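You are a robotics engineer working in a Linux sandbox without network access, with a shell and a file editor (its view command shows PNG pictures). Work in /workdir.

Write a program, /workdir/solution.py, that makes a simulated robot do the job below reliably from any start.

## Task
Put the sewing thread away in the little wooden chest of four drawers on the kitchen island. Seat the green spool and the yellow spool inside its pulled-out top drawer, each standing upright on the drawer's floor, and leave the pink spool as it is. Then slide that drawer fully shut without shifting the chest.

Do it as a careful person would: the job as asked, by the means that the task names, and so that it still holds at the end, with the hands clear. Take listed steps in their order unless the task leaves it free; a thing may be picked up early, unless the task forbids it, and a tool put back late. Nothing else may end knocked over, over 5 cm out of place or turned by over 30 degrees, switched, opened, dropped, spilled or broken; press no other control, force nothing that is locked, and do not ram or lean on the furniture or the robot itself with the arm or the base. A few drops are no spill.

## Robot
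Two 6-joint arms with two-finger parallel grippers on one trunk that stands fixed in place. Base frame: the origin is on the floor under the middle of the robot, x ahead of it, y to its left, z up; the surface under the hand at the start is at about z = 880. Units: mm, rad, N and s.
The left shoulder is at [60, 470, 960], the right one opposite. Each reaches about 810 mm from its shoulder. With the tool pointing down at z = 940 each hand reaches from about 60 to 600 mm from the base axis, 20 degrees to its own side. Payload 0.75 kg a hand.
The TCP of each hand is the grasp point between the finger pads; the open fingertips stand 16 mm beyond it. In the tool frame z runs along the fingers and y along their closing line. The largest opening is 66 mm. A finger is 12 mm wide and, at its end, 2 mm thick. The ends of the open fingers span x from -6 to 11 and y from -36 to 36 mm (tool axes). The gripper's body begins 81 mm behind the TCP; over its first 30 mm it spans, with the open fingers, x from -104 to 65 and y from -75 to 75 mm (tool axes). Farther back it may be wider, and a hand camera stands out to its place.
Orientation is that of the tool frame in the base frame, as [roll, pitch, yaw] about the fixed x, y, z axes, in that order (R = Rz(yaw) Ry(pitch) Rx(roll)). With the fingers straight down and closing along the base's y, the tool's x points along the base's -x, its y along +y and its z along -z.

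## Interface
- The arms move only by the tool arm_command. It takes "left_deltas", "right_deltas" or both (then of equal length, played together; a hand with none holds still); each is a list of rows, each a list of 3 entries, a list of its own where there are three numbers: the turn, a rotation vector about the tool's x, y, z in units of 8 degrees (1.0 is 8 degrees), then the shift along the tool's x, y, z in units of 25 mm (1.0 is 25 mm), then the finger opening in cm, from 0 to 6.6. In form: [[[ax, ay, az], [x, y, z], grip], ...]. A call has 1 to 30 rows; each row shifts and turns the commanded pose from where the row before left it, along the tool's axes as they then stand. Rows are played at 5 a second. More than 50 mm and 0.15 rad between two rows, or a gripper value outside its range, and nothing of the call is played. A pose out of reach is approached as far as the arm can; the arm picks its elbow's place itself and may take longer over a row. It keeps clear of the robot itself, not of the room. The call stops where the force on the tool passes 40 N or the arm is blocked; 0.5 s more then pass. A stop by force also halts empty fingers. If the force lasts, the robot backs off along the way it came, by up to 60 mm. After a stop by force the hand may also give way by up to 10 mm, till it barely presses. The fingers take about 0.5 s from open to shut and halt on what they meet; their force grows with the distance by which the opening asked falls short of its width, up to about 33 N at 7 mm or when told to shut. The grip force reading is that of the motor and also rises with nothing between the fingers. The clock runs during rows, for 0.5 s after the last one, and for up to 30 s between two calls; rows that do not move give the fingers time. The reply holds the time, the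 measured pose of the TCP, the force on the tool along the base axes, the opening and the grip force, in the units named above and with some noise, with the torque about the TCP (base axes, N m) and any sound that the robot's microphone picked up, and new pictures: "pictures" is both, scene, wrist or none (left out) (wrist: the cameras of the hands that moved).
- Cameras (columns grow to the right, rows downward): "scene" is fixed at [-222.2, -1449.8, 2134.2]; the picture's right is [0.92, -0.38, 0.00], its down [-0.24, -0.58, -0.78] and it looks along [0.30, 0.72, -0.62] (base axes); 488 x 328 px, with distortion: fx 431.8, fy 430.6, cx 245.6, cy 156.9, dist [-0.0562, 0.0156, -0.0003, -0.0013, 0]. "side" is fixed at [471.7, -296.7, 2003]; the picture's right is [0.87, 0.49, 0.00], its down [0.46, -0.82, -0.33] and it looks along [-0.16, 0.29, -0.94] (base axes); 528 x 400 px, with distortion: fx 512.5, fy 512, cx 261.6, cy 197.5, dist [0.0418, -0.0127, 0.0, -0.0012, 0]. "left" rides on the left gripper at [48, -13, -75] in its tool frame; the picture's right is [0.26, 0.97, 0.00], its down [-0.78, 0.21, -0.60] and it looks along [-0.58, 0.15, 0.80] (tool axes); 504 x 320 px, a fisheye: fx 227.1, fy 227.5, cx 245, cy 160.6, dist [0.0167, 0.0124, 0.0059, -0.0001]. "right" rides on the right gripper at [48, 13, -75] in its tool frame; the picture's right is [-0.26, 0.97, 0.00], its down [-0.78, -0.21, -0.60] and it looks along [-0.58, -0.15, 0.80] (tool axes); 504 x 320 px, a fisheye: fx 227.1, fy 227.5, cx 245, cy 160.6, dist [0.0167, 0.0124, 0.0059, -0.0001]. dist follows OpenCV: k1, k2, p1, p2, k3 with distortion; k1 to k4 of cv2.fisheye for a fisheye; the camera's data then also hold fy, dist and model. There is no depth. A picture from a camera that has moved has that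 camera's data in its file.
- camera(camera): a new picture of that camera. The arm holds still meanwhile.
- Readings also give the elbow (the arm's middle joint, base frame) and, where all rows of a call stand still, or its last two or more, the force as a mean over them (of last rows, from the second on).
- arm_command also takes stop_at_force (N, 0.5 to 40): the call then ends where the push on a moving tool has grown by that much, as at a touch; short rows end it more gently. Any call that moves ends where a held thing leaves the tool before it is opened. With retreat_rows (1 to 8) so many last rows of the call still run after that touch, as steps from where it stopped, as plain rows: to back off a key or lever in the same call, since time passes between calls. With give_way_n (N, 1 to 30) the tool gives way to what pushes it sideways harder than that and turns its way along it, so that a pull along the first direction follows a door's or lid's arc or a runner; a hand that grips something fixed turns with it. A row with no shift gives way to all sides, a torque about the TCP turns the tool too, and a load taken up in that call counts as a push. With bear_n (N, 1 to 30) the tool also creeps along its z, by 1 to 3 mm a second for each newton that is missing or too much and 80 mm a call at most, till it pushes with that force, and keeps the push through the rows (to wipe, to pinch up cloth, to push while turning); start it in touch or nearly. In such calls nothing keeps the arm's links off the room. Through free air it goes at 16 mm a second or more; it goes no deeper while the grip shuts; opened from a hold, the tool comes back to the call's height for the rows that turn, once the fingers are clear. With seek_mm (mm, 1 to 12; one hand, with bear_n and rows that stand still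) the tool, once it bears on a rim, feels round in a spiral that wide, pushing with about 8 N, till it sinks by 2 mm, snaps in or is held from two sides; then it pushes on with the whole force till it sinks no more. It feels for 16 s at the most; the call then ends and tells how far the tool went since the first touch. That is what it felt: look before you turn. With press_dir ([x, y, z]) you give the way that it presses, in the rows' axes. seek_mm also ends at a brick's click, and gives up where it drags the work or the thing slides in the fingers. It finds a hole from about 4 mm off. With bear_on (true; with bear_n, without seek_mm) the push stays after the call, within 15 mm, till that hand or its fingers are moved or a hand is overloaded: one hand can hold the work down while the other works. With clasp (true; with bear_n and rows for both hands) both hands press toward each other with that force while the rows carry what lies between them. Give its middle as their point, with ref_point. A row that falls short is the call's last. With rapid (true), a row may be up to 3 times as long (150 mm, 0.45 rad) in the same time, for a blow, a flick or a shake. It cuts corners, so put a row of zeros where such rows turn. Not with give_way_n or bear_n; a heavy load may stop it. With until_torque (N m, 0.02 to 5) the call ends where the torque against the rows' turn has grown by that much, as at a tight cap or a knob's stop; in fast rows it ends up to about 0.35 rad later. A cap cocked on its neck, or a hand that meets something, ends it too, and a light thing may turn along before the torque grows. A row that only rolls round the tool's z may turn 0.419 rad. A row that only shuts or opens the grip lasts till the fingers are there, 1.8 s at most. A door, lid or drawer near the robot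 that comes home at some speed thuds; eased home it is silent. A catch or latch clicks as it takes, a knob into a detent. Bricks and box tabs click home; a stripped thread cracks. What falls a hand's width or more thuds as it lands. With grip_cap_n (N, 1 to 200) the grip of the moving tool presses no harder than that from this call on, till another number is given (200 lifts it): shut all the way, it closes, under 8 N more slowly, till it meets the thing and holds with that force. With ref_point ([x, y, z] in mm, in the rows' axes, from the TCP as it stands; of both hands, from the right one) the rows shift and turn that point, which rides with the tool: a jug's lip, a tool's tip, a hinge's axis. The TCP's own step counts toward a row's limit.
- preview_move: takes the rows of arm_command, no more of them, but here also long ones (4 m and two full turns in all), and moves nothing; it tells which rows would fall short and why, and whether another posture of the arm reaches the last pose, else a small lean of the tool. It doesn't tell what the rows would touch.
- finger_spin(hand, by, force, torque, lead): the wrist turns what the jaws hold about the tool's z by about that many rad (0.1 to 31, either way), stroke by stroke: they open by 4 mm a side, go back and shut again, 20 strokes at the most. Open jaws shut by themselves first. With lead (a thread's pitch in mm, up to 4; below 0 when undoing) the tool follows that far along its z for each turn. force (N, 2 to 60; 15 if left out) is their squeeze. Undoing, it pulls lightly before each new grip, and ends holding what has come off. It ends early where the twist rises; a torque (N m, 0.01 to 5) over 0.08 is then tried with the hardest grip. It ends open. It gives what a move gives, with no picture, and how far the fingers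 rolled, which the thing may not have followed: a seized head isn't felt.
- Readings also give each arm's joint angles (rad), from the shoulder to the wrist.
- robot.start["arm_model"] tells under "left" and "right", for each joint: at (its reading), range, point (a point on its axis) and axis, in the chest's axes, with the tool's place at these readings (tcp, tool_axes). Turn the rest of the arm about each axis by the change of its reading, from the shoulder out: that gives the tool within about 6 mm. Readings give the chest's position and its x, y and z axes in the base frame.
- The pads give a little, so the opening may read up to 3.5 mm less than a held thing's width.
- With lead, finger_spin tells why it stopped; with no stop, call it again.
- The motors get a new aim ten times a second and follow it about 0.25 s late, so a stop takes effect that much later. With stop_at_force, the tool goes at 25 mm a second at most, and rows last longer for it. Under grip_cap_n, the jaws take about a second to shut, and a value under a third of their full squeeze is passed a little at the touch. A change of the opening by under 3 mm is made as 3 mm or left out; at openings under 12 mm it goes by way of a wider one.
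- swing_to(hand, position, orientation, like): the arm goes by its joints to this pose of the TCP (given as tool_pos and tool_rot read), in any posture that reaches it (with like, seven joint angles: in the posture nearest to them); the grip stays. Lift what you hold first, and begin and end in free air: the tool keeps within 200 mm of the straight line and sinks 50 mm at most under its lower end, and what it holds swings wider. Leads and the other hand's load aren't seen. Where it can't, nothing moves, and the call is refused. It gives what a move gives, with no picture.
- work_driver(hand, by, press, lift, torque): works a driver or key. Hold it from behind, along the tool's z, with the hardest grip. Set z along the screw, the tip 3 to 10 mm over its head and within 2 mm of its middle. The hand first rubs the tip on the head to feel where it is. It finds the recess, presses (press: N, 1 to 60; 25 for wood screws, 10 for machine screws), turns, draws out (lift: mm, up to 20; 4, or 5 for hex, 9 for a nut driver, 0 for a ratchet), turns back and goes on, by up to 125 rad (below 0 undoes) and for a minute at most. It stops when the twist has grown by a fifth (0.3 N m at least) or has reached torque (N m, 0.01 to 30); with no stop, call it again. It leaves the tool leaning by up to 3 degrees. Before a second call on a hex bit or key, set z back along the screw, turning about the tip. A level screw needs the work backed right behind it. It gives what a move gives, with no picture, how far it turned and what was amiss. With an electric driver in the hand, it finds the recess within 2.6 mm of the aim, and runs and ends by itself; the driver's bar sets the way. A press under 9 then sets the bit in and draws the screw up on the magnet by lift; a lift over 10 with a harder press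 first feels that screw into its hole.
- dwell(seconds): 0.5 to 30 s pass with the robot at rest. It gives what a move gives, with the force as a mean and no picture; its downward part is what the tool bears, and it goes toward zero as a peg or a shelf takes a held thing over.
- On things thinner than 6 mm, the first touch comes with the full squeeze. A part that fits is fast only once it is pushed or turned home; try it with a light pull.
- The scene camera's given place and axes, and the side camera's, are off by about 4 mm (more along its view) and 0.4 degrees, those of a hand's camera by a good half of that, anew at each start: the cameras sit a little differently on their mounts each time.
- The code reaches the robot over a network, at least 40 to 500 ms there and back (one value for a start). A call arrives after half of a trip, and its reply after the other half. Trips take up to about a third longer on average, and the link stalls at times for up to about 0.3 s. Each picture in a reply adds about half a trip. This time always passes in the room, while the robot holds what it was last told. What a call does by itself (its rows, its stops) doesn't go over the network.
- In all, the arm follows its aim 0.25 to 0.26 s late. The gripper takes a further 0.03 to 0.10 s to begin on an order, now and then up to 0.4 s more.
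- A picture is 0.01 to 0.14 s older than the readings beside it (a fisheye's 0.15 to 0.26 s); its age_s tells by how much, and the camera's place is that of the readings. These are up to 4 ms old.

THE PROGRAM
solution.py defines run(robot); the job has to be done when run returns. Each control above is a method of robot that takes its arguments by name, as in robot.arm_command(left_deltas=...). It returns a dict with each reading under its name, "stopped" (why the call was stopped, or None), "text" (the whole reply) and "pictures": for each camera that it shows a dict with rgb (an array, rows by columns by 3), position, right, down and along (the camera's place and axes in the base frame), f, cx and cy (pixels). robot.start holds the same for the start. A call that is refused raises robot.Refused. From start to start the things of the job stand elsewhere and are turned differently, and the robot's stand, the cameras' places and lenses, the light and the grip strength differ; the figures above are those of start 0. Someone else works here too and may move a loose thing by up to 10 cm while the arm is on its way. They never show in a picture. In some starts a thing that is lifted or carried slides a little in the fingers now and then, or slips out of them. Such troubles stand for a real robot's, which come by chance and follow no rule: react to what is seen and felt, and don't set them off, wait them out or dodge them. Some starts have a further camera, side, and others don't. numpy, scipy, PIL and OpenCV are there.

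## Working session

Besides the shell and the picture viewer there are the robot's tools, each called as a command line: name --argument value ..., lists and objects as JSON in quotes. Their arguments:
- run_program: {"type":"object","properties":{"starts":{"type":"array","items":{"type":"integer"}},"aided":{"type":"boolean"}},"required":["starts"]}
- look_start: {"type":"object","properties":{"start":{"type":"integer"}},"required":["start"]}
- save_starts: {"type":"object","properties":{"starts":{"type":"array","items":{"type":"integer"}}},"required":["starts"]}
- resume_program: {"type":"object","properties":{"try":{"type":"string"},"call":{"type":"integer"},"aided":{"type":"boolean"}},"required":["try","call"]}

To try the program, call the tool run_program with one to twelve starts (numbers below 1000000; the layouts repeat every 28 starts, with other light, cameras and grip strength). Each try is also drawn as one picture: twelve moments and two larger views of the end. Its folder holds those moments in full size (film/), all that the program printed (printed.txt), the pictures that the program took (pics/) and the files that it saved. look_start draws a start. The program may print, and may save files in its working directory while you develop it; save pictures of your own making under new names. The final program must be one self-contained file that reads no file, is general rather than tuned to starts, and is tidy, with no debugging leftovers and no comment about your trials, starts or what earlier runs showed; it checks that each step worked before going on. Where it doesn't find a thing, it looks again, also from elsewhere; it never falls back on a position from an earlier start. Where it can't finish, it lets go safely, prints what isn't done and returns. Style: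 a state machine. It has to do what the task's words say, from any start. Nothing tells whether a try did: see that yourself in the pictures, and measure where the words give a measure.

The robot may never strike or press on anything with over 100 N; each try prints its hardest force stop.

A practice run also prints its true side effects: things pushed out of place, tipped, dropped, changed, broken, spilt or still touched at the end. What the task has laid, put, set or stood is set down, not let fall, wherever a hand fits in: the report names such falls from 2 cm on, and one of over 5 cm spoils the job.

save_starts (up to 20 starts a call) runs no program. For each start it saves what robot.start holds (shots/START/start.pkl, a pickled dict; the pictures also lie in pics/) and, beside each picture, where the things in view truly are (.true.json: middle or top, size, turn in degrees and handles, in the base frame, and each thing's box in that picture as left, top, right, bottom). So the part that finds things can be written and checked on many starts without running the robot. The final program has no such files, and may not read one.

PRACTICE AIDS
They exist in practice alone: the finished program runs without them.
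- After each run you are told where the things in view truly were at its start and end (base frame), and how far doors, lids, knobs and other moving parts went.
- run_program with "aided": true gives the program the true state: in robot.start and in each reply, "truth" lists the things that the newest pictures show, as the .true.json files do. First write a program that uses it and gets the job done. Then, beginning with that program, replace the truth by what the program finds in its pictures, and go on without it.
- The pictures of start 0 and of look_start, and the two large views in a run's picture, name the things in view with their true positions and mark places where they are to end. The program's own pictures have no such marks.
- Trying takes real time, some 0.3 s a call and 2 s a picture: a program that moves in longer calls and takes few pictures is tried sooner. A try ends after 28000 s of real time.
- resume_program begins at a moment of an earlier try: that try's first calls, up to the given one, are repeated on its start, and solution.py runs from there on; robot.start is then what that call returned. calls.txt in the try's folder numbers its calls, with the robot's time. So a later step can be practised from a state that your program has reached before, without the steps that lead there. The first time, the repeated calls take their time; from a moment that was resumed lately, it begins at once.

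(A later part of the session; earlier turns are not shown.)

```bash
cd /workdir && ls -la . src dev runs && wc -l src/*.py && cat build.py && cat src/a_geom.py src/b_arm.py
```

```text
.:
total 120
drwxr-xr-x  9 agent agent  4096 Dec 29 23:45 .
drwxr-xr-x 22 root  root   4096 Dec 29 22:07 ..
-rw-r--r--  1 agent agent   296 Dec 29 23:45 build.py
drwxr-xr-x  2 agent agent  4096 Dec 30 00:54 dev
-rw-r--r--  1 agent agent   795 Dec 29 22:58 mont.py
drwxr-xr-x  2 agent agent  4096 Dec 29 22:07 pics
drwxr-xr-x 15 agent agent  4096 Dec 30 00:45 runs
drwxr-xr-x 42 agent agent  4096 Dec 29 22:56 shots
-rw-r--r--  1 agent agent 71836 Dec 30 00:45 solution.py
drwxr-xr-x  2 agent agent  4096 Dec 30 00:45 src
drwxr-xr-x  3 agent agent  4096 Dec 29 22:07 start0
-rw-r--r--  1 agent agent   372 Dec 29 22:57 truth.py
drwxr-xr-x  2 agent agent  4096 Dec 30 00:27 v

dev:
total 176
drwxr-xr-x 2 agent agent 4096 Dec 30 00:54 .
drwxr-xr-x 9 agent agent 4096 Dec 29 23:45 ..
-rw-r--r-- 1 agent agent 3571 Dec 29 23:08 base.py
-rw-r--r-- 1 agent agent 9082 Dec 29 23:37 chestfit.py
-rw-r--r-- 1 agent agent 1681 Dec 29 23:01 ex1.py
-rw-r--r-- 1 agent agent 1997 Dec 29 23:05 ex2.py
-rw-r--r-- 1 agent agent 1573 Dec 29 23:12 ex3.py
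-rw-r--r-- 1 agent agent 4069 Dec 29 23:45 exp1.py
-rw-r--r-- 1 agent agent  792 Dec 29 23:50 exp2.py
-rw-r--r-- 1 agent agent 1069 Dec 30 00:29 exp3.py
-rw-r--r-- 1 agent agent 4709 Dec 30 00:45 hook.py
-rw-r--r-- 1 agent agent  856 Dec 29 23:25 layouts.py
-rw-r--r-- 1 agent agent 1844 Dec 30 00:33 lib.py
-rw-r--r-- 1 agent agent  939 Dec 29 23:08 t1.py
-rw-r--r-- 1 agent agent 1400 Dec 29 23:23 t10.py
-rw-r--r-- 1 agent agent  607 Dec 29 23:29 t11.py
-rw-r--r-- 1 agent agent 1554 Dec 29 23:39 t12.py
-rw-r--r-- 1 agent agent 1076 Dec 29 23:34 t13.py
-rw-r--r-- 1 agent agent 1014 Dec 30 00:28 t14.py
-rw-r--r-- 1 agent agent  948 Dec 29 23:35 t15.py
-rw-r--r-- 1 agent agent  977 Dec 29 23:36 t16.py
-rw-r--r-- 1 agent agent 1778 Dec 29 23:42 t17.py
-rw-r--r-- 1 agent agent 1502 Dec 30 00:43 t18.py
-rw-r--r-- 1 agent agent  915 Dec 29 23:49 t19.py
-rw-r--r-- 1 agent agent 2546 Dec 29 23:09 t2.py
-rw-r--r-- 1 agent agent  977 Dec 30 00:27 t20.py
-rw-r--r-- 1 agent agent  223 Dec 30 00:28 t21.py
-rw-r--r-- 1 agent agent 1559 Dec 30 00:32 t22.py
-rw-r--r-- 1 agent agent  467 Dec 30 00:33 t23.py
-rw-r--r-- 1 agent agent  469 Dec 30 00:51 t24.py
-rw-r--r-- 1 agent agent 1375 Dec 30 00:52 t25.py
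-rw-r--r-- 1 agent agent  822 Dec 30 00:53 t26.py
-rw-r--r-- 1 agent agent  777 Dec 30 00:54 t27.py
-rw-r--r-- 1 agent agent  914 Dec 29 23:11 t3.py
-rw-r--r-- 1 agent agent  643 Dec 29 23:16 t4.py
-rw-r--r-- 1 agent agent 2047 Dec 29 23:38 t5.py
-rw-r--r-- 1 agent agent 1184 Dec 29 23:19 t6.py
-rw-r--r-- 1 agent agent 2858 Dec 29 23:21 t7.py
-rw-r--r-- 1 agent agent  877 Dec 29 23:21 t8.py
-rw-r--r-- 1 agent agent 1625 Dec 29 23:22 t9.py
-rw-r--r-- 1 agent agent  693 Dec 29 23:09 zoom.py

runs:
total 60
drwxr-xr-x 15 agent agent 4096 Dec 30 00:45 .
drwxr-xr-x  9 agent agent 4096 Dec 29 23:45 ..
drwxr-xr-x  4 agent agent 4096 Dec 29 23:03 003_start1
drwxr-xr-x  4 agent agent 4096 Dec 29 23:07 004_start6
drwxr-xr-x  4 agent agent 4096 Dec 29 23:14 005_start11
drwxr-xr-x  4 agent agent 4096 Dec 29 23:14 005_start12
drwxr-xr-x  4 agent agent 4096 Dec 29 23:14 005_start14
drwxr-xr-x  4 agent agent 4096 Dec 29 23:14 005_start19
drwxr-xr-x  4 agent agent 4096 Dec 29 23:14 005_start25
drwxr-xr-x  4 agent agent 4096 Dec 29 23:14 005_start26
drwxr-xr-x  4 agent agent 4096 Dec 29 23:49 006_start11
drwxr-xr-x  4 agent agent 4096 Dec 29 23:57 007_start11
drwxr-xr-x  4 agent agent 4096 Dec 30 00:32 008_start11
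drwxr-xr-x  4 agent agent 4096 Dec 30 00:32 008_start12
drwxr-xr-x  4 agent agent 4096 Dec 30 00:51 009_start11

src:
total 96
drwxr-xr-x 2 agent agent  4096 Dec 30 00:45 .
drwxr-xr-x 9 agent agent  4096 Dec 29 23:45 ..
-rw-r--r-- 1 agent agent  2357 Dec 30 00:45 a_geom.py
-rw-r--r-- 1 agent agent  3234 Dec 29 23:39 b_arm.py
-rw-r--r-- 1 agent agent  5234 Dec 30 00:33 c_chest.py
-rw-r--r-- 1 agent agent  9295 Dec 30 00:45 d_view.py
-rw-r--r-- 1 agent agent  5304 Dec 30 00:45 e_world.py
-rw-r--r-- 1 agent agent 10195 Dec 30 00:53 f_spool.py
-rw-r--r-- 1 agent agent 11235 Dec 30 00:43 g_plan.py
-rw-r--r-- 1 agent agent  4627 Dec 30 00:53 h_rig.py
-rw-r--r-- 1 agent agent 16978 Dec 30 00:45 i_job.py
   78 src/a_geom.py
   61 src/b_arm.py
   98 src/c_chest.py
  168 src/d_view.py
  101 src/e_world.py
  167 src/f_spool.py
  220 src/g_plan.py
   94 src/h_rig.py
  370 src/i_job.py
 1357 total
import sys,glob
parts=[f for f in sorted(glob.glob('/workdir/src/*.py'))]
extra=sys.argv[1:]
if any('exp' in e for e in extra): parts=[p for p in parts if '_job' not in p]
open('/workdir/solution.py','w').write('\n\n'.join(open(f).read() for f in parts+['/workdir/dev/'+e+'.py' for e in extra]))
"""Seat the green and the yellow spool in the chest's open drawer, then slide the drawer shut.

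The hand cameras do all the measuring. A model of the chest's edges is fitted to each picture,
which tells where the hand truly is; a filter learns the arms' joint offsets from that. Unless a
name says otherwise, places are in the chest's frame: its origin is on the table under the middle
of the chest's front, x points into the chest, y to the left and z up. Units are mm, rad and N.
"""
from collections import Counter
from dataclasses import dataclass
from itertools import product

import cv2
import numpy as np
from scipy.ndimage import center_of_mass, map_coordinates
from scipy.spatial.transform import Rotation

# ------------------------------------------------------------------------------------ geometry

UP = np.array([0.0, 0.0, 1.0])


def turn(vector):
    return Rotation.from_rotvec(vector).as_matrix()


def turn_vector(matrix):
    return Rotation.from_matrix(matrix).as_rotvec()


def rot_y(angle):
    c, s = np.cos(angle), np.sin(angle)
    return np.array([[c, 0, s], [0, 1, 0], [-s, 0, c]])


def rot_z(angle):
    c, s = np.cos(angle), np.sin(angle)
    return np.array([[c, -s, 0], [s, c, 0], [0, 0, 1]])


def pose(rotation, position):
    matrix = np.eye(4)
    matrix[:3, :3], matrix[:3, 3] = rotation, position
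    return matrix


def inverse(frame):
    return pose(frame[:3, :3].T, -frame[:3, :3].T @ frame[:3, 3])


def apply(frame, points):
    return np.asarray(points, float) @ frame[:3, :3].T + frame[:3, 3]


def shifted(frame, offset):
    return pose(frame[:3, :3], frame[:3, 3] + offset)


def nudged(frame, step):
    """The frame turned about its own origin by step[:3] and shifted by step[3:6]."""
    return pose(turn(step[:3]) @ frame[:3, :3], frame[:3, 3] + step[3:6])


def difference(frame, reference):
    """The step that nudges the reference onto the frame."""
    return np.r_[turn_vector(frame[:3, :3] @ reference[:3, :3].T), frame[:3, 3] - reference[:3, 3]]


def length(vectors):
    return np.linalg.norm(vectors, axis=-1)


def unit(vectors):
    return vectors / (length(vectors)[..., None] + 1e-12)


def leaning(heading, tilt):
    """Tool axes with the fingers tilted from straight down toward a heading (both in degrees)."""
    return rot_z(np.radians(heading)) @ rot_y(np.pi - np.radians(tilt))
# ------------------------------------------------------------------------- the arms and the hands

HANDS = ("left", "right")
SHOULDERS = {"left": np.array([60.0, 470.0, 960.0]), "right": np.array([60.0, -470.0, 960.0])}
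UPPER_ARM, FOREARM, WRIST_TO_TCP, ELBOW_KINK = 305.85, 300.0, 200.0, 0.196
FULL_STRETCH = 598.0
JOINT_RANGES = np.array([[-2.9, -1.6, 0.2, -2.9, 0.25, -2.9], [2.9, 1.15, 2.6, 2.9, 2.08, 2.9]])
FULLY_OPEN = 66.0

# Cross-sections of a finger: z, least and most x, inner and outer y from the jaw's face.
FINGER = np.array([[16.2, 0, 9, 0, 2.5], [0, -6, 12, 0, 9.5], [-21, -13.5, 16.5, 2, 18],
                   [-53, -25, 34, 4, 28], [-81, -20, 34, 5, 30]])
# Rail, camera, camera bracket and wrist, as the opposite corners of boxes in the tool frame.
HAND_BODY = np.array([[[-25, -75, -108], [27, 75, -81]], [[25, -35, -100], [65, 35, -72]],
                      [[-106, -25, -148], [-25, 25, -103]], [[-40, -40, -240], [40, 40, -108]]])
BODY_MARGIN = 6.0


def forward_kinematics(hand, joints):
    """The tool's pose in the base frame."""
    axes = rot_z(joints[0])
    wrist = SHOULDERS[hand] + UPPER_ARM * (axes @ rot_y(joints[1] + ELBOW_KINK))[:, 2]
    axes = axes @ rot_y(joints[1] + joints[2])
    wrist = wrist + FOREARM * axes[:, 2]
    axes = axes @ rot_z(joints[3]) @ rot_y(joints[4]) @ rot_z(joints[5])
    return pose(axes, wrist + WRIST_TO_TCP * axes[:, 2])


def inverse_kinematics(hand, tool):
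    """The joint angles, elbow up, for a tool pose in the base frame, or as near to it as can be."""
    wrist = tool[:3, 3] - WRIST_TO_TCP * tool[:3, 2] - SHOULDERS[hand]
    span = min(length(wrist), UPPER_ARM + FOREARM - 1)
    waist, slope = np.arctan2(wrist[1], wrist[0]), np.arctan2(length(wrist[:2]), wrist[2])
    upper = slope - np.arccos((UPPER_ARM**2 + span**2 - FOREARM**2) / (2 * UPPER_ARM * span))
    fore = slope + np.arccos((FOREARM**2 + span**2 - UPPER_ARM**2) / (2 * FOREARM * span))
    rest = (rot_z(waist) @ rot_y(fore)).T @ tool[:3, :3]
    return np.array([waist, upper - ELBOW_KINK, fore - upper + ELBOW_KINK,
                     np.arctan2(rest[1, 2], rest[0, 2]), np.arccos(np.clip(rest[2, 2], -1, 1)),
                     np.arctan2(rest[2, 1], -rest[2, 0])])


def finger_outline(opening, spacing=5.0):
    """The corners of both fingers' cross-sections, as [finger, section, corner, xyz]."""
    z = np.linspace(FINGER[0, 0], FINGER[-1, 0], int((FINGER[0, 0] - FINGER[-1, 0]) / spacing) + 1)
    x0, x1, y0, y1 = (np.interp(-z, -FINGER[:, 0], FINGER[:, i]) for i in range(1, 5))
    corners = np.stack([np.c_[x, y + opening / 2, z] for x in (x0, x1) for y in (y0, y1)], 1)
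    return np.stack([corners, corners * [1, -1, 1]])


def body_points(spacing=22.0):
    """Points on the surface of the hand's body, with a margin for what lies between them."""
    points = []
    for low, high in HAND_BODY:
        counts = np.ceil((high - low) / spacing).astype(int) + 1
        grid = np.array(list(product(*(np.linspace(0, 1, n) for n in counts))))
        grid = grid[np.isin(grid[:, :2], (0, 1)).any(1) | (grid[:, 2] == 1)]
        points.append(low - BODY_MARGIN + grid * (high - low + 2 * BODY_MARGIN))
    return np.concatenate(points)


BODY_POINTS = body_points()
```

```bash
cd /workdir && cat src/c_chest.py src/d_view.py
```

```text
# ------------------------------------------------------------------------------ the chest's shape

CHEST_DEPTH, CHEST_HALF_WIDTH, CHEST_HEIGHT = 160.5, 105.7, 145.7
TOP_BOARD, SIDE_BOARD, FRONT_BOARD = 6.5, 8.3, 7.8
DRAWER_Y, DRAWER_PITCH, DRAWER_LENGTH, FULL_SLIDE = 50.0, 65.1, 145.0, 112.0
DRAWER_INSIDE, DRAWER_OUTSIDE, DRAWER_FLOOR, DRAWER_WALL_Z = 41.1, 44.2, 79.5, (75.8, 126.2)
FRONT_HALF_WIDTH, FRONT_Z = 48.1, (72.0, 135.9)
LABEL_HALF_WIDTH, LABEL_Z, KNOB_Z = 27.8, (114.9, 128.2), 98.0
TABLE_SHADE, NO_SHADE = 0.66, -1.0
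NEAR = 200.0


@dataclass
class Box:
    low: np.ndarray
    high: np.ndarray
    shades: tuple  # how bright its front, its sides and its top look
    slides: bool
    edged: bool


def chest_boxes(slide):
    """The chest's parts, with the thread drawer pulled out by the given length."""
    boxes = []

    def add(x, y, z, shades=(NO_SHADE,) * 3, slides=False, edged=True):
        corners = np.sort(np.array([x, y, z], float), 1).T - [slide * slides, 0, 0]
        boxes.append(Box(*corners, shades, slides, edged and shades[0] != NO_SHADE))

    def about(middle, half):
        return middle - half, middle + half

    depth, inner, ceiling = (0, CHEST_DEPTH), CHEST_HALF_WIDTH - SIDE_BOARD, CHEST_HEIGHT - TOP_BOARD
    add(depth, about(0, CHEST_HALF_WIDTH), (ceiling, CHEST_HEIGHT), (0.25, 0.33, 0.62))
    add((1, CHEST_DEPTH), (-inner, inner), (0, FRONT_Z[0]), (0.15,) * 3, edged=False)
    add((1, CHEST_DEPTH), (-inner, 3), (FRONT_Z[0], ceiling), (0.15,) * 3, edged=False)
    for side in (-1, 1):
        add(depth, (side * inner, side * CHEST_HALF_WIDTH), (0, ceiling), (0.25, 0.33, 0.33))
        add((0, DRAWER_LENGTH), DRAWER_Y + side * np.array([DRAWER_INSIDE, DRAWER_OUTSIDE]),
            DRAWER_WALL_Z, (0.5, 0.55, 0.8), True)
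    inside = about(DRAWER_Y, DRAWER_INSIDE)
    add((0, DRAWER_LENGTH), inside, (DRAWER_WALL_Z[0], DRAWER_FLOOR), (0.5, 0.5, 0.7), True, False)
    add((DRAWER_LENGTH - 3, DRAWER_LENGTH), inside, DRAWER_WALL_Z, (0.2,) * 3, True, False)
    for y, drop in product((DRAWER_Y, -DRAWER_Y), (0, DRAWER_PITCH)):
        slides, face = y > 0 and drop == 0, -FRONT_BOARD
        add((face, 0), about(y, FRONT_HALF_WIDTH), np.subtract(FRONT_Z, drop), (0.3, 0.35, 0.52), slides)
        add((face - 0.2, face), about(y, LABEL_HALF_WIDTH), np.subtract(LABEL_Z, drop), (0.62,) * 3, slides)
        add((face - 22, face - 10), about(y, 10), about(KNOB_Z - drop, 10), slides=slides)
        add((face - 10, face), about(y, 5), about(KNOB_Z - drop, 5), slides=slides)
    return boxes


def cast_rays(boxes, origin, directions):
    """For each ray: how far it goes, and the shade and the number of the face that it meets."""
    low, high = np.array([b.low for b in boxes]), np.array([b.high for b in boxes])
    steps = 1 / np.where(np.abs(directions) < 1e-9, 1e-9, directions)[:, None, :]
    first, second = (low - origin) * steps, (high - origin) * steps
    entries = np.minimum(first, second)
    entry, leave = entries.max(2), np.maximum(first, second).min(2)
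    distances = np.where((entry < leave) & (entry > 0), entry, np.inf)
    rays, nearest = np.arange(len(directions)), distances.argmin(1)
    axis, distance = entries[rays, nearest].argmax(1), distances[rays, nearest]
    met, shades = np.isfinite(distance), np.array([b.shades for b in boxes])[nearest, axis]
    return distance, np.where(met, shades, TABLE_SHADE), np.where(met, 3 * nearest + axis, -1)


@dataclass
class Edges:
    points: np.ndarray
    tangents: np.ndarray
    to_bright: np.ndarray
    slides: np.ndarray
    coarseness: np.ndarray  # near edges are matched more loosely, as the model's faults show larger


def visible_edges(slide, eye, spacing=4.0):
    """Points along those edges of the chest that show as a step of brightness from the eye."""
    boxes, samples = chest_boxes(slide), []
    for box, axis in product((b for b in boxes if b.edged), range(3)):
        size, across = box.high - box.low, [(axis + 1) % 3, (axis + 2) % 3]
        count = int(size[axis] / spacing)
        for corner in product(*((0, 1) if size[i] > 1 else (0,) for i in across)):
            shares = np.zeros((count, 3))
            shares[:, axis], shares[:, across] = (np.arange(count) + 0.5) / max(count, 1), corner
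            samples.append(np.c_[box.low + shares * size, np.tile([axis, box.slides], (count, 1))])
    samples = np.concatenate(samples)
    points, tangents = samples[:, :3], np.eye(3)[samples[:, 3].astype(int)]
    distance, sight = length(points - eye), unit(points - eye)
    aside = unit(np.cross(sight, tangents))
    (far_a, shade_a, face_a), (far_b, shade_b, face_b) = (
        cast_rays(boxes, eye, unit(sight + side * aside)) for side in (0.003, -0.003))
    contrast = np.log(np.abs(shade_a / shade_b))
    keep = ((np.minimum(far_a, far_b) > distance - 5) & (face_a != face_b)
            & (np.minimum(np.abs(far_a - distance), np.abs(far_b - distance)) < 5)
            & (np.minimum(shade_a, shade_b) > 0) & (np.abs(contrast) > 0.2)
            & (np.abs((sight * tangents).sum(1)) < 0.97))
    parts = points, tangents, aside * np.sign(contrast)[:, None], samples[:, 4], np.clip(NEAR / distance, 1, 3)
    return Edges(*(part[keep] for part in parts))
# -------------------------------------------------------------------------- pictures and edge fits

FIELD_OF_VIEW = 1.17
# Sharp edges of a finger that its camera sees: two ends, and the way to the bright side.
FINGER_EDGES = np.array([[[9.28, 4.01, 13.54], [16.6, 18.02, -21.4], [1, 0, 0.5]],
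                         [[-1.65, 0.02, 13.2], [-18.2, 4.47, -33.58], [-1, 0, 0]],
                         [[2.02, -0.27, 16.17], [7.03, -0.22, 16.29], [0, 0, 1]]])


def blank(mask, pixels):
    cv2.fillConvexPoly(mask, cv2.convexHull(np.round(pixels).reshape(-1, 2).astype(np.int32)), 0)


def shrunk(mask, margin):
    return cv2.erode(mask, np.ones((2 * margin + 1,) * 2, np.uint8), borderType=cv2.BORDER_CONSTANT, borderValue=0)


class View:
    """A picture from a hand's fisheye camera; `camera` is that camera's pose once it is known."""

    def __init__(self, picture, mount, opening, held=None):
        self.focal = np.array([picture["f"], picture["fy"]])
        self.centre = np.array([picture["cx"], picture["cy"]])
        self.distortion = np.r_[np.asarray(picture["dist"])[::-1], 1]
        self.rgb = picture["rgb"].astype(np.float32)
        self.brightness = cv2.GaussianBlur(self.rgb @ np.float32([0.25, 0.35, 0.4]), (0, 0), 0.6) + 20
        self.mount, self.opening, self.camera, self.slide = mount, opening, None, None
        self.shows_chest = self.lacks_chest = False
        self.free = np.zeros(self.brightness.shape, np.uint8)
        cv2.circle(self.free, tuple(self.centre.astype(int).tolist()), int(self.focal[0] * FIELD_OF_VIEW), 1, -1)
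        for finger in self.project(mount, finger_outline(opening, 12.0)):
            for pair in zip(finger, finger[1:]):
                blank(self.free, np.concatenate(pair))
        self.backdrop = shrunk(self.free, 5)
        if held is not None:
            blank(self.backdrop, self.project(mount, apply(held, 1.2 * SPOOL_RINGS)))

    def pixels(self, local):
        radius = length(local[..., :2]) + 1e-9
        angle = np.arctan2(radius, local[..., 2])
        scale = angle * np.polyval(self.distortion, angle**2) / radius
        return local[..., :2] * scale[..., None] * self.focal + self.centre

    def project(self, camera, points):
        return self.pixels((points - camera[:3, 3]) @ camera[:3, :3])

    def rays(self, pixels):
        flat = (pixels - self.centre) / self.focal
        angle = length(flat)
        for _ in range(5):
            angle = length(flat) / np.polyval(self.distortion, angle**2)
        local = np.concatenate([unit(flat) * np.sin(angle)[..., None], np.cos(angle)[..., None]], -1)
        return local @ self.camera[:3, :3].T

    def edge_pixels(self, camera, edges):
        """Where edges lie in the picture, their directions and their normals to the bright side."""
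        pixels = self.project(camera, edges.points)
        along = unit(self.project(camera, edges.points + 0.5 * edges.tangents) - pixels)
        normals = along[:, ::-1] * [-1, 1]
        bright = self.project(camera, edges.points + 0.5 * edges.to_bright) - pixels
        return pixels, along, normals * np.sign((normals * bright).sum(1))[:, None]

    def nearest_steps(self, pixels, along, normals, radius):
        """How far along each normal the likeliest rise in brightness lies, and its height."""
        offsets = np.arange(-radius - 1, radius + 1.01, 0.5)
        probes = pixels[:, None] + normals[:, None] * offsets[:, None] + np.multiply.outer([-1, 0, 1], along)[:, :, None]
        profiles = map_coordinates(self.brightness, [probes[..., 1], probes[..., 0]], order=1, mode="nearest").mean(0)
        rises = (profiles[:, 2:] - profiles[:, :-2]) / profiles.mean(1, keepdims=True)
        before, here, after, offsets = rises[:, :-2], rises[:, 1:-1], rises[:, 2:], offsets[2:-2]
        peaks = (here >= after) & (here > before) & (here > 0.025)
        merits = peaks * np.minimum(here, 0.15) * np.exp(-((offsets / radius) ** 2))
        best = np.arange(len(pixels)), merits.argmax(1)
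        bend = np.minimum(before[best] - 2 * here[best] + after[best], -1e-6)
        refined = offsets[best[1]] + 0.25 * np.clip((before[best] - after[best]) / bend, -1, 1)
        return refined, here[best] * peaks[best]


def look_up(image, pixels):
    index = np.round(pixels).astype(int)
    return image[..., index[..., 1].clip(0, image.shape[-2] - 1), index[..., 0].clip(0, image.shape[-1] - 1)]


@dataclass
class Fit:
    camera: np.ndarray
    slide: float
    information: np.ndarray  # on the camera's turn and shift and on the slide, per square pixel
    matched: int
    expected: int

    @property
    def merit(self):
        return self.matched - 0.4 * self.expected

    @property
    def sound(self):
        return self.matched >= 30 and self.matched >= 0.45 * self.expected


def fit_edges(view, edges_from, free, start, guess, covariance, radii):
    """Move a camera pose and the drawer's slide from the start until the edges lie on the picture's.

    Start and guess are (camera, slide); the guess holds the fit as firmly as its covariance says.
    """
    (camera, slide), stiffness = start, np.linalg.inv(covariance)
    for radius in radii:
        edges = edges_from(slide, camera[:3, 3])
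        pixels, along, normals = view.edge_pixels(camera, edges)
        shown = look_up(free, pixels) > 0
        if shown.sum() < 15:
            return Fit(*guess, np.zeros((7, 7)), 0, 0)
        strides = normals * edges.coarseness[:, None]
        offsets, heights = view.nearest_steps(pixels[shown], along[shown], strides[shown], radius)
        slopes = [((view.project(nudged(camera, step), edges.points) - pixels) * normals).sum(1) / step.sum()
                  for step in np.diag([1e-4] * 3 + [1e-2] * 3)]
        slopes = (np.stack(slopes + [slopes[3] * edges.slides]) / edges.coarseness).T[shown]
        pull, step = stiffness @ np.r_[difference(guess[0], camera), guess[1] - slide], np.zeros(7)
        for _ in range(6):
            misses = offsets - slopes @ step
            weights = np.minimum(heights / 0.1, 1) / (1 + (misses / (0.3 * radius)) ** 2) ** 2
            information = slopes.T @ (slopes * weights[:, None])
            step = np.linalg.solve(information + stiffness, slopes.T @ (weights * offsets) + pull)
        camera, slide = nudged(camera, step), max(slide + step[6], -1.5)
    matched = (np.abs(offsets - slopes @ step) < 0.9) & (heights > 0.04)
    return Fit(camera, slide, information, int(matched.sum()), len(matched))


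def measure_mount(view):
    """The camera's true pose on its hand, from the edges of the open fingers."""
    parts = []
    for (first, last, to_bright), mirror in product(FINGER_EDGES, ([1, 1, 1], [1, -1, 1])):
        points = np.linspace(first, last, int(length(last - first) / 3) + 3) + [0, view.opening / 2, 0]
        parts += [np.array([point, unit(last - first), to_bright]) * mirror for point in points]
    edges = Edges(*np.swapaxes(parts, 0, 1), np.zeros(len(parts)), np.ones(len(parts)))
    guess, covariance = (view.mount, 0.0), np.diag([0.003] * 3 + [2.0] * 4) ** 2
    fit = fit_edges(view, lambda *_: edges, np.ones_like(view.free), guess, guess, covariance, (16, 12, 8, 4, 3, 2))
    return fit.camera if fit.sound else None


def search_chest(view, guesses, covariance, seeds=6):
    """Fit the chest from poor guesses: try many poses about each, then refine the likeliest."""
    smooth, free = cv2.GaussianBlur(np.log(view.brightness), (0, 0), 0.8), view.backdrop
    dx, dy = (cv2.Sobel(smooth, cv2.CV_32F, *order) / 0.48 for order in ((1, 0), (0, 1)))
    angles = np.arange(16)[:, None, None] * np.pi / 8
    evidence = dx * np.cos(angles) + dy * np.sin(angles) - 1.5 * np.abs(dy * np.cos(angles) - dx * np.sin(angles))
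    evidence = np.stack([cv2.GaussianBlur(cv2.dilate(layer, np.ones((5, 5), np.uint8)), (0, 0), 2.0)
                         for layer in np.clip(evidence, 0, 1)])
    evidence, random = (evidence - 0.4) * free, np.random.default_rng(0)

    def likeliest(start, spread, count):
        camera, slide = start
        edges = visible_edges(slide, camera[:3, 3], 8.0)
        normals = view.edge_pixels(camera, edges)[2]
        layers = np.round(np.arctan2(normals[:, 1], normals[:, 0]) * 8 / np.pi).astype(int) % 16
        steps = spread * random.multivariate_normal(np.zeros(7), covariance, count)
        steps[:, 6] = np.maximum(steps[:, 6], -slide)
        points = edges.points - steps[:, 6, None, None] * np.outer(edges.slides, [1, 0, 0])
        local = (points - (camera[:3, 3] + steps[:, None, 3:6])) @ (turn(steps[:, :3]) @ camera[:3, :3])
        index = np.round(view.pixels(local.astype(np.float32))).astype(int).clip(0, np.array(free.shape[::-1]) - 1)
        scores = evidence[layers, index[..., 1], index[..., 0]].sum(1)
        return [(scores[i], (nudged(camera, steps[i]), slide + steps[i, 6])) for i in np.argsort(-scores)[:seeds]]

    found = [(*best, guess) for guess in guesses for best in likeliest(guess, 1.0, max(600, 5000 // len(guesses)))]
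    fits = []
    for _, start, guess in sorted(found, key=lambda entry: -entry[0])[:seeds]:
        start = likeliest(start, 0.35, 1000)[0][1]
        fits.append(fit_edges(view, visible_edges, free, start, guess, covariance, (6, 4, 3, 2, 2)))
    return max(fits, key=lambda fit: fit.merit)
```

```bash
cd /workdir && cat src/e_world.py src/f_spool.py
```

```text
# ------------------------------------------------------------- where the chest and the hands are

TABLE_Z = 880.0
OFFSET_SPREAD = np.radians([1.5, 1.5, 2.0, 2.5, 3.0, 3.0])
PLAY_SPREAD = np.radians([0.15, 0.2, 0.25, 0.4, 0.4, 0.4])
CHEST_SPREAD = np.array([25.0, 25.0, 4.0, 0.12])
EDGE_NOISE = 3.0
FIT_FREEDOM = np.diag([0.015] * 3 + [4.0] * 3 + [0.5]) ** 2
FIT_FLOOR = np.diag([0.002] * 3 + [0.5] * 3 + [0.3]) ** 2
CHEST_GUESSES = list(product(range(330, 571, 60), range(-180, 181, 60), (-0.3, 0.0, 0.3)))


class Calibration:
    """A Kalman filter of the chest's place and of what each joint's reading is off by.

    Its state is the chest's x, y, z and yaw in the base frame, the drawer's slide, and for each
    arm six steady offsets and six of play, which fade and are renewed as that arm moves.
    """

    STEADY = {"left": slice(5, 11), "right": slice(17, 23)}
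    PLAY = {"left": slice(11, 17), "right": slice(23, 29)}

    def __init__(self):
        x, y, yaw = np.mean(CHEST_GUESSES, 0)
        self.state = np.r_[x, y, TABLE_Z, yaw, FULL_SLIDE, np.zeros(24)]
        self.covariance = np.diag(np.r_[CHEST_SPREAD, 4.0, np.tile(np.r_[OFFSET_SPREAD, PLAY_SPREAD], 2)] ** 2)
        self.chest_found = False

    @property
    def chest(self):
        return pose(rot_z(self.state[3]), self.state[:3])

    @property
    def slide(self):
        return self.state[4]

    def offsets(self, hand):
        return self.state[self.STEADY[hand]] + self.state[self.PLAY[hand]]

    def tool(self, hand, joints):
        return inverse(self.chest) @ forward_kinematics(hand, joints + self.offsets(hand))

    def joints(self, hand, tool):
        return inverse_kinematics(hand, self.chest @ tool) - self.offsets(hand)

    def arm_moved(self, hand, change):
        kept, play = np.exp(-length(change) / 0.5), self.PLAY[hand]
        self.state[play] *= kept
        self.covariance[play] *= kept
        self.covariance[:, play] *= kept
        self.covariance[play, play] += np.diag((1 - kept**2) * PLAY_SPREAD**2)

    def drawer_pushed(self, distance, doubt):
        """Expect the drawer farther in by that distance, and allow for the chest having gone along."""
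        self.state[4] = max(self.slide - distance, 0)
        self.covariance[:5, :5] += np.diag([0.7, 0.3, 0, 0.003, doubt]) ** 2

    def forget_chest(self):
        self.covariance[:5, :5] += np.diag(np.r_[CHEST_SPREAD * [1, 1, 0, 1], 10.0] ** 2)
        self.chest_found = False

    def linearised(self, hand, joints, mount):
        """The expected (camera, slide), how it changes with the state, and its covariance."""
        state, camera = self.state, self.tool(hand, joints) @ mount
        slopes = np.zeros((7, len(state)))
        for i, step in enumerate(1e-5 * np.eye(len(state))):
            self.state = state + step
            slopes[:6, i] = difference(self.tool(hand, joints) @ mount, camera) / 1e-5
        self.state, slopes[6, 4] = state, 1
        return (camera, self.slide), slopes, slopes @ self.covariance @ slopes.T

    def find_chest(self, view, hand, joints):
        """Search the whole work area in a picture; the best place becomes the state's."""
        lens = forward_kinematics(hand, joints + self.offsets(hand)) @ view.mount
        places = [pose(rot_z(yaw), [x, y, self.state[2]]) for x, y, yaw in CHEST_GUESSES]
        self.state[[0, 1, 3]] = np.mean(CHEST_GUESSES, 0)
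        covariance = self.linearised(hand, joints, view.mount)[2] + FIT_FREEDOM
        fit = search_chest(view, [(inverse(place) @ lens, self.slide) for place in places], covariance, 10)
        place = lens @ inverse(fit.camera)
        self.state[[0, 1, 3]] = *place[:2, 3], np.arctan2(place[1, 0], place[0, 0])
        return fit

    def observe(self, view, hand, joints):
        """Fit the chest in a picture, learn from it and give the view its camera's pose."""
        first = None if self.chest_found else self.find_chest(view, hand, joints)
        guess, slopes, covariance = self.linearised(hand, joints, view.mount)
        start, loose = (first.camera, first.slide) if first else guess, covariance + FIT_FREEDOM
        fit = fit_edges(view, visible_edges, view.backdrop, start, guess, loose, (8, 6, 4, 3, 2, 2))
        if fit.expected and fit.matched < 0.7 * fit.expected or np.trace(covariance[:3, :3]) > 0.03**2:
            fit = max(fit, search_chest(view, [guess], loose, 4), key=lambda found: found.merit)
        view.shows_chest = fit.sound and (self.chest_found or fit.matched > max(150, 0.6 * fit.expected))
        view.lacks_chest = fit.expected > 150 and fit.matched < 0.35 * fit.expected
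        if view.shows_chest:
            surprise = np.r_[difference(fit.camera, guess[0]), fit.slide - guess[1]]
            noise = np.linalg.inv(fit.information / EDGE_NOISE**2 + 1e-6 * np.linalg.inv(loose)) + FIT_FLOOR
            self.covariance *= np.clip(surprise @ np.linalg.solve(covariance + noise, surprise) / 12, 1, 3)
            gain = self.covariance @ slopes.T @ np.linalg.inv(slopes @ self.covariance @ slopes.T + noise)
            self.state = self.state + gain @ surprise
            self.covariance = self.covariance - gain @ slopes @ self.covariance
            self.chest_found = True
        view.camera, view.slide = self.tool(hand, joints) @ view.mount, self.slide
# ------------------------------------------------------------------------------- seeing the spools

SPOOL_RADIUS, SPOOL_HALF, THREAD_RADIUS, THREAD_HALF, RIM_HALF, BORE_RADIUS = 14.0, 21.5, 12.0, 15.8, 17.8, 3.2
CIRCLE = np.array([[np.cos(a), np.sin(a), 0] for a in np.linspace(0, 2 * np.pi, 24, endpoint=False)])
# Thread, inner and outer rim of the flange, and bore, at each end of a spool.
SPOOL_RINGS = np.array([[CIRCLE * radius + end * height * UP for radius, height in (
    (THREAD_RADIUS, THREAD_HALF), (SPOOL_RADIUS, RIM_HALF), (SPOOL_RADIUS, SPOOL_HALF),
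    (BORE_RADIUS, SPOOL_HALF))] for end in (-1, 1)])
PATCH, FINE = 64, 4
GOOD_OVERLAP, BORE_CONTRAST = 0.55, 0.2
HELD_SPREADS = (0.03, 0.3, 0, 6, 1, 6)


@dataclass
class Sighting:
    """A spool as fitted to a picture. Its pose has the origin in its middle and z along its axis."""
    pose: np.ndarray
    overlap: float
    misfit: float


def thread_colour(view, colour):
    """From 0 to 1, how much each pixel looks like thread of that colour."""
    smooth = cv2.GaussianBlur(view.rgb, (0, 0), 0.7)
    red, green, blue = np.moveaxis(np.log(smooth + 5), -1, 0)
    to_green, from_blue = green - red, green - blue
    if colour == "green":
        shade = np.clip((90 - smooth[..., 0]) / 40, 0, 1)  # there the light comes off the wood and is browner
        strength = (np.minimum(to_green + 0.12 * shade, from_blue - 0.15 * shade) - 0.08) / 0.2
    elif colour == "yellow":
        strength = (from_blue + 2 * np.minimum(to_green, -0.1) - 6 * np.maximum(to_green, 0) - 0.53) / 0.35
    else:
        strength = (-to_green - np.maximum(from_blue, 0) - 0.16) / 0.15
    return np.clip(strength + 0.5, 0, 1) * (view.free > 0)


class Patch:
    """The part of a picture about a spool, enlarged or shrunk to a set size."""

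    def __init__(self, view, thread, centre):
        self.view, distance = view, length(centre - view.camera[:3, 3])
        self.scale = view.focal[0] * 2 * np.arctan(38 / distance) / PATCH
        self.corner = view.project(view.camera, centre) - self.scale * (PATCH - 1) / 2
        pixels = (self.corner + self.scale * np.stack(np.meshgrid(*[np.arange(PATCH)] * 2), -1)).astype(np.float32)
        thread, brightness, free = (cv2.remap(image.astype(np.float32), pixels, None, cv2.INTER_LINEAR)
                                    for image in (thread, np.log(view.brightness), shrunk(view.free, 2)))
        depth = cast_rays(chest_boxes(view.slide), view.camera[:3, 3], view.rays(pixels.reshape(-1, 2)))[0]
        clear = cv2.erode((depth.reshape(PATCH, PATCH) > distance - 18).astype(np.uint8), np.ones((3, 3), np.uint8))
        dark = cv2.morphologyEx(brightness, cv2.MORPH_BLACKHAT, cv2.getStructuringElement(cv2.MORPH_ELLIPSE, (13, 13)))
        self.free, self.shown = free > 0.99, (free > 0.99) & (clear > 0)
        self.thread, self.bore = (cv2.GaussianBlur(image, (0, 0), 1.0) for image in (thread, np.clip(dark / 0.6, 0, 1)))

    def render(self, spool):
        """How much of each pixel is thread, bore and end face, were the spool at that pose."""
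        pixels = self.view.project(self.view.camera, apply(spool, SPOOL_RINGS))
        rings = np.round(16 * (FINE * ((pixels - self.corner) / self.scale + 0.5) - 0.5)).astype(np.int32)
        canvas = np.zeros((PATCH * FINE, PATCH * FINE, 3), np.uint8)
        height = apply(inverse(spool), self.view.camera[:3, 3])[2]
        near = rings[int(height > 0)]
        for shape, value, least in ((rings[:, 0], (255, 0, 0), 0), (near[1:3], (0, 0, 0), THREAD_HALF),
                                    (near[2], (0, 0, 255), SPOOL_HALF), (near[3], (0, 255, 255), SPOOL_HALF)):
            if abs(height) >= least:
                cv2.fillConvexPoly(canvas, cv2.convexHull(shape.reshape(-1, 2)), value, shift=4)
        small = cv2.resize(canvas, (PATCH, PATCH), interpolation=cv2.INTER_AREA).astype(np.float32) / 255
        return np.moveaxis(cv2.GaussianBlur(small, (0, 0), 1.0 + 0.5 / self.scale), -1, 0)

    def centred(self, spool):
        """The spool, slid sideways until the middle of its thread is the middle of the patch."""
        for _ in range(2):
            thread = self.render(spool)[0] * self.shown
            if thread.sum() > 10:
                middles = np.array([center_of_mass(thread)[::-1], [(PATCH - 1) / 2] * 2])
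                rays = self.view.rays(self.corner + self.scale * middles)
                drawn, seen = rays / np.minimum(rays[:, 2:], -0.2) * (spool[2, 3] - self.view.camera[2, 3])
                spool = shifted(spool, (seen - drawn) * [1, 1, 0])
        return spool

    def fit(self, guess, axes, spreads, rounds=8):
        """Fit a spool that may turn about and shift along the axes as far as the spreads say."""
        loose = np.nonzero(spreads)[0]
        moves = (np.kron(np.eye(2), axes) * spreads).T[loose]
        probes = np.array([0.04] * 3 + [0.7] * 3)[loose] / np.array(spreads)[loose]
        amounts = np.zeros(len(loose))
        for _ in range(rounds):
            thread, bore, face = self.render(nudged(guess, amounts @ moves))
            weights = np.stack([self.shown, self.shown * (face > 0.9)]) / 2.0
            misses = (np.stack([self.thread - thread, self.bore - bore]) * weights).ravel()
            slopes = np.array([((self.render(nudged(guess, (amounts + probe) @ moves))
                                 - self.render(nudged(guess, (amounts - probe) @ moves)))[:2] * weights).ravel()
                               / (2 * probe.sum()) for probe in np.diag(probes)])
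            step = np.linalg.solve(slopes @ slopes.T + np.eye(len(loose)), slopes @ misses - amounts)
            amounts += step / max(1, np.abs(step / probes).max() / 8)
            if np.abs(step / probes).max() < 0.15:
                break
        spool = nudged(guess, amounts @ moves)
        thread, bore, face = self.render(spool)
        around = cv2.dilate(thread + face, np.ones((13, 13), np.uint8)) > 0.3
        union = np.maximum(thread * self.shown, self.thread * self.free)[around].sum()
        overlap = np.minimum(thread, self.thread)[self.shown].sum() / max(union, 60.0)
        stray_bore = np.abs(self.bore - bore)[self.shown & (bore > 0.3)].sum()
        return Sighting(spool, overlap, 1 - overlap + stray_bore / max(union, 60.0))


def could_rest(point, level, slide):
    """Tells whether a spool could rest at that level with its middle over the point."""
    x, y = point[:2]
    on_chest = -4 < x < CHEST_DEPTH + 4 and abs(y) < CHEST_HALF_WIDTH + 4
    if level == DRAWER_FLOOR:
        return -slide < x < DRAWER_LENGTH - slide and abs(y - DRAWER_Y) < DRAWER_INSIDE
    return on_chest if level == CHEST_HEIGHT else not on_chest and -260 < x < 215 and abs(y) < 500


def find_spool(view, colour):
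    """The best sighting of a spool that stands or lies on the table, in the drawer or on the chest."""
    thread, eye, sightings = thread_colour(view, colour), view.camera[:3, 3], []
    _, _, stats, middles = cv2.connectedComponentsWithStats((thread > 0.5).astype(np.uint8))
    for area, middle in sorted(zip(stats[1:, cv2.CC_STAT_AREA], middles[1:].tolist()), reverse=True)[:14]:
        ray = view.rays(np.array(middle))
        for level in (0.0, DRAWER_FLOOR, CHEST_HEIGHT):
            distance = (level + 18 - eye[2]) / min(ray[2], -0.05)
            centre = eye + ray * distance
            size = area * (distance / view.focal[0]) ** 2
            if distance < 40 or area < 12 or not 40 < size < 1900 or not could_rest(centre, level, view.slide):
                continue
            patch = Patch(view, thread, centre)
            standing = pose(np.eye(3), [*centre[:2], level + SPOOL_HALF])
            sightings.append(patch.fit(patch.centred(standing), np.eye(3), [0, 0, 0, 30, 30, 0.7]))
            if sightings[-1].misfit > 0.2:
                for yaw in np.arange(4) * np.pi / 4:
                    lying = pose(rot_z(yaw) @ rot_y(np.pi / 2), [*centre[:2], level + SPOOL_RADIUS])
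                    sightings.append(patch.fit(patch.centred(lying), np.eye(3), [0, 0, 1, 30, 30, 0.7], 6))
                    sightings[-1].misfit += distance / 2500
    best = min(sightings, key=lambda sighting: sighting.misfit, default=None)
    return best if best and best.overlap > GOOD_OVERLAP else None


def find_held_spool(view, colour, expected):
    """The sighting of a spool between the fingers, where it may have slid or swung from the expected pose."""
    patch, axes = Patch(view, thread_colour(view, colour), expected[:3, 3]), (view.camera @ inverse(view.mount))[:3, :3]
    best = patch.fit(expected, axes, HELD_SPREADS)
    if best.misfit > 0.25:
        for swing, drop in product((-0.7, -0.35, 0, 0.35, 0.7), (-8, 0, 8)):
            start = nudged(expected, np.r_[swing * axes[:, 1], drop * axes[:, 2]])
            sighting = patch.fit(start, axes, HELD_SPREADS)
            best = sighting if sighting.misfit < best.misfit - 0.05 else best
    return best if best.overlap > GOOD_OVERLAP else None


def find_by_bore(view, spool, leeway=10.0):
    """The spool, slid across its axis so that the bore in its upper face lies on the picture's.

    The face shows well even in the drawer's shade, where the thread loses its colour.
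    """
    marks = np.arange(-leeway - 12, leeway + 12.1, 0.5)
    plane = np.stack(np.meshgrid(marks, marks, [SPOOL_HALF]), -1)[:, :, 0]
    pixels = view.project(view.camera, apply(spool, plane)).astype(np.float32)
    face = cv2.remap(view.brightness, pixels, None, cv2.INTER_LINEAR, borderMode=cv2.BORDER_REPLICATE)
    x, y = np.mgrid[-11:11.1:0.5, -11:11.1:0.5]
    radius, sector = np.hypot(x, y), np.round(np.arctan2(y, x) * 4 / np.pi) % 8
    kernels = [radius < BORE_RADIUS] + [(radius > 5) & (radius < 11) & (sector == k) for k in range(8)]
    bore, *rim = (cv2.filter2D(face, -1, kernel / kernel.sum()) for kernel in kernels)
    likely = (length(plane[..., :2]) < leeway) & (look_up(view.free, pixels) > 0)
    contrast = np.log(np.min(rim, 0) / bore) * likely
    if contrast.max() < BORE_CONTRAST:
        return None
    middle = np.average(plane, (0, 1), np.dstack([np.maximum(contrast - 0.7 * contrast.max(), 0)] * 3))
    return spool @ pose(np.eye(3), middle * [1, 1, 0])
```

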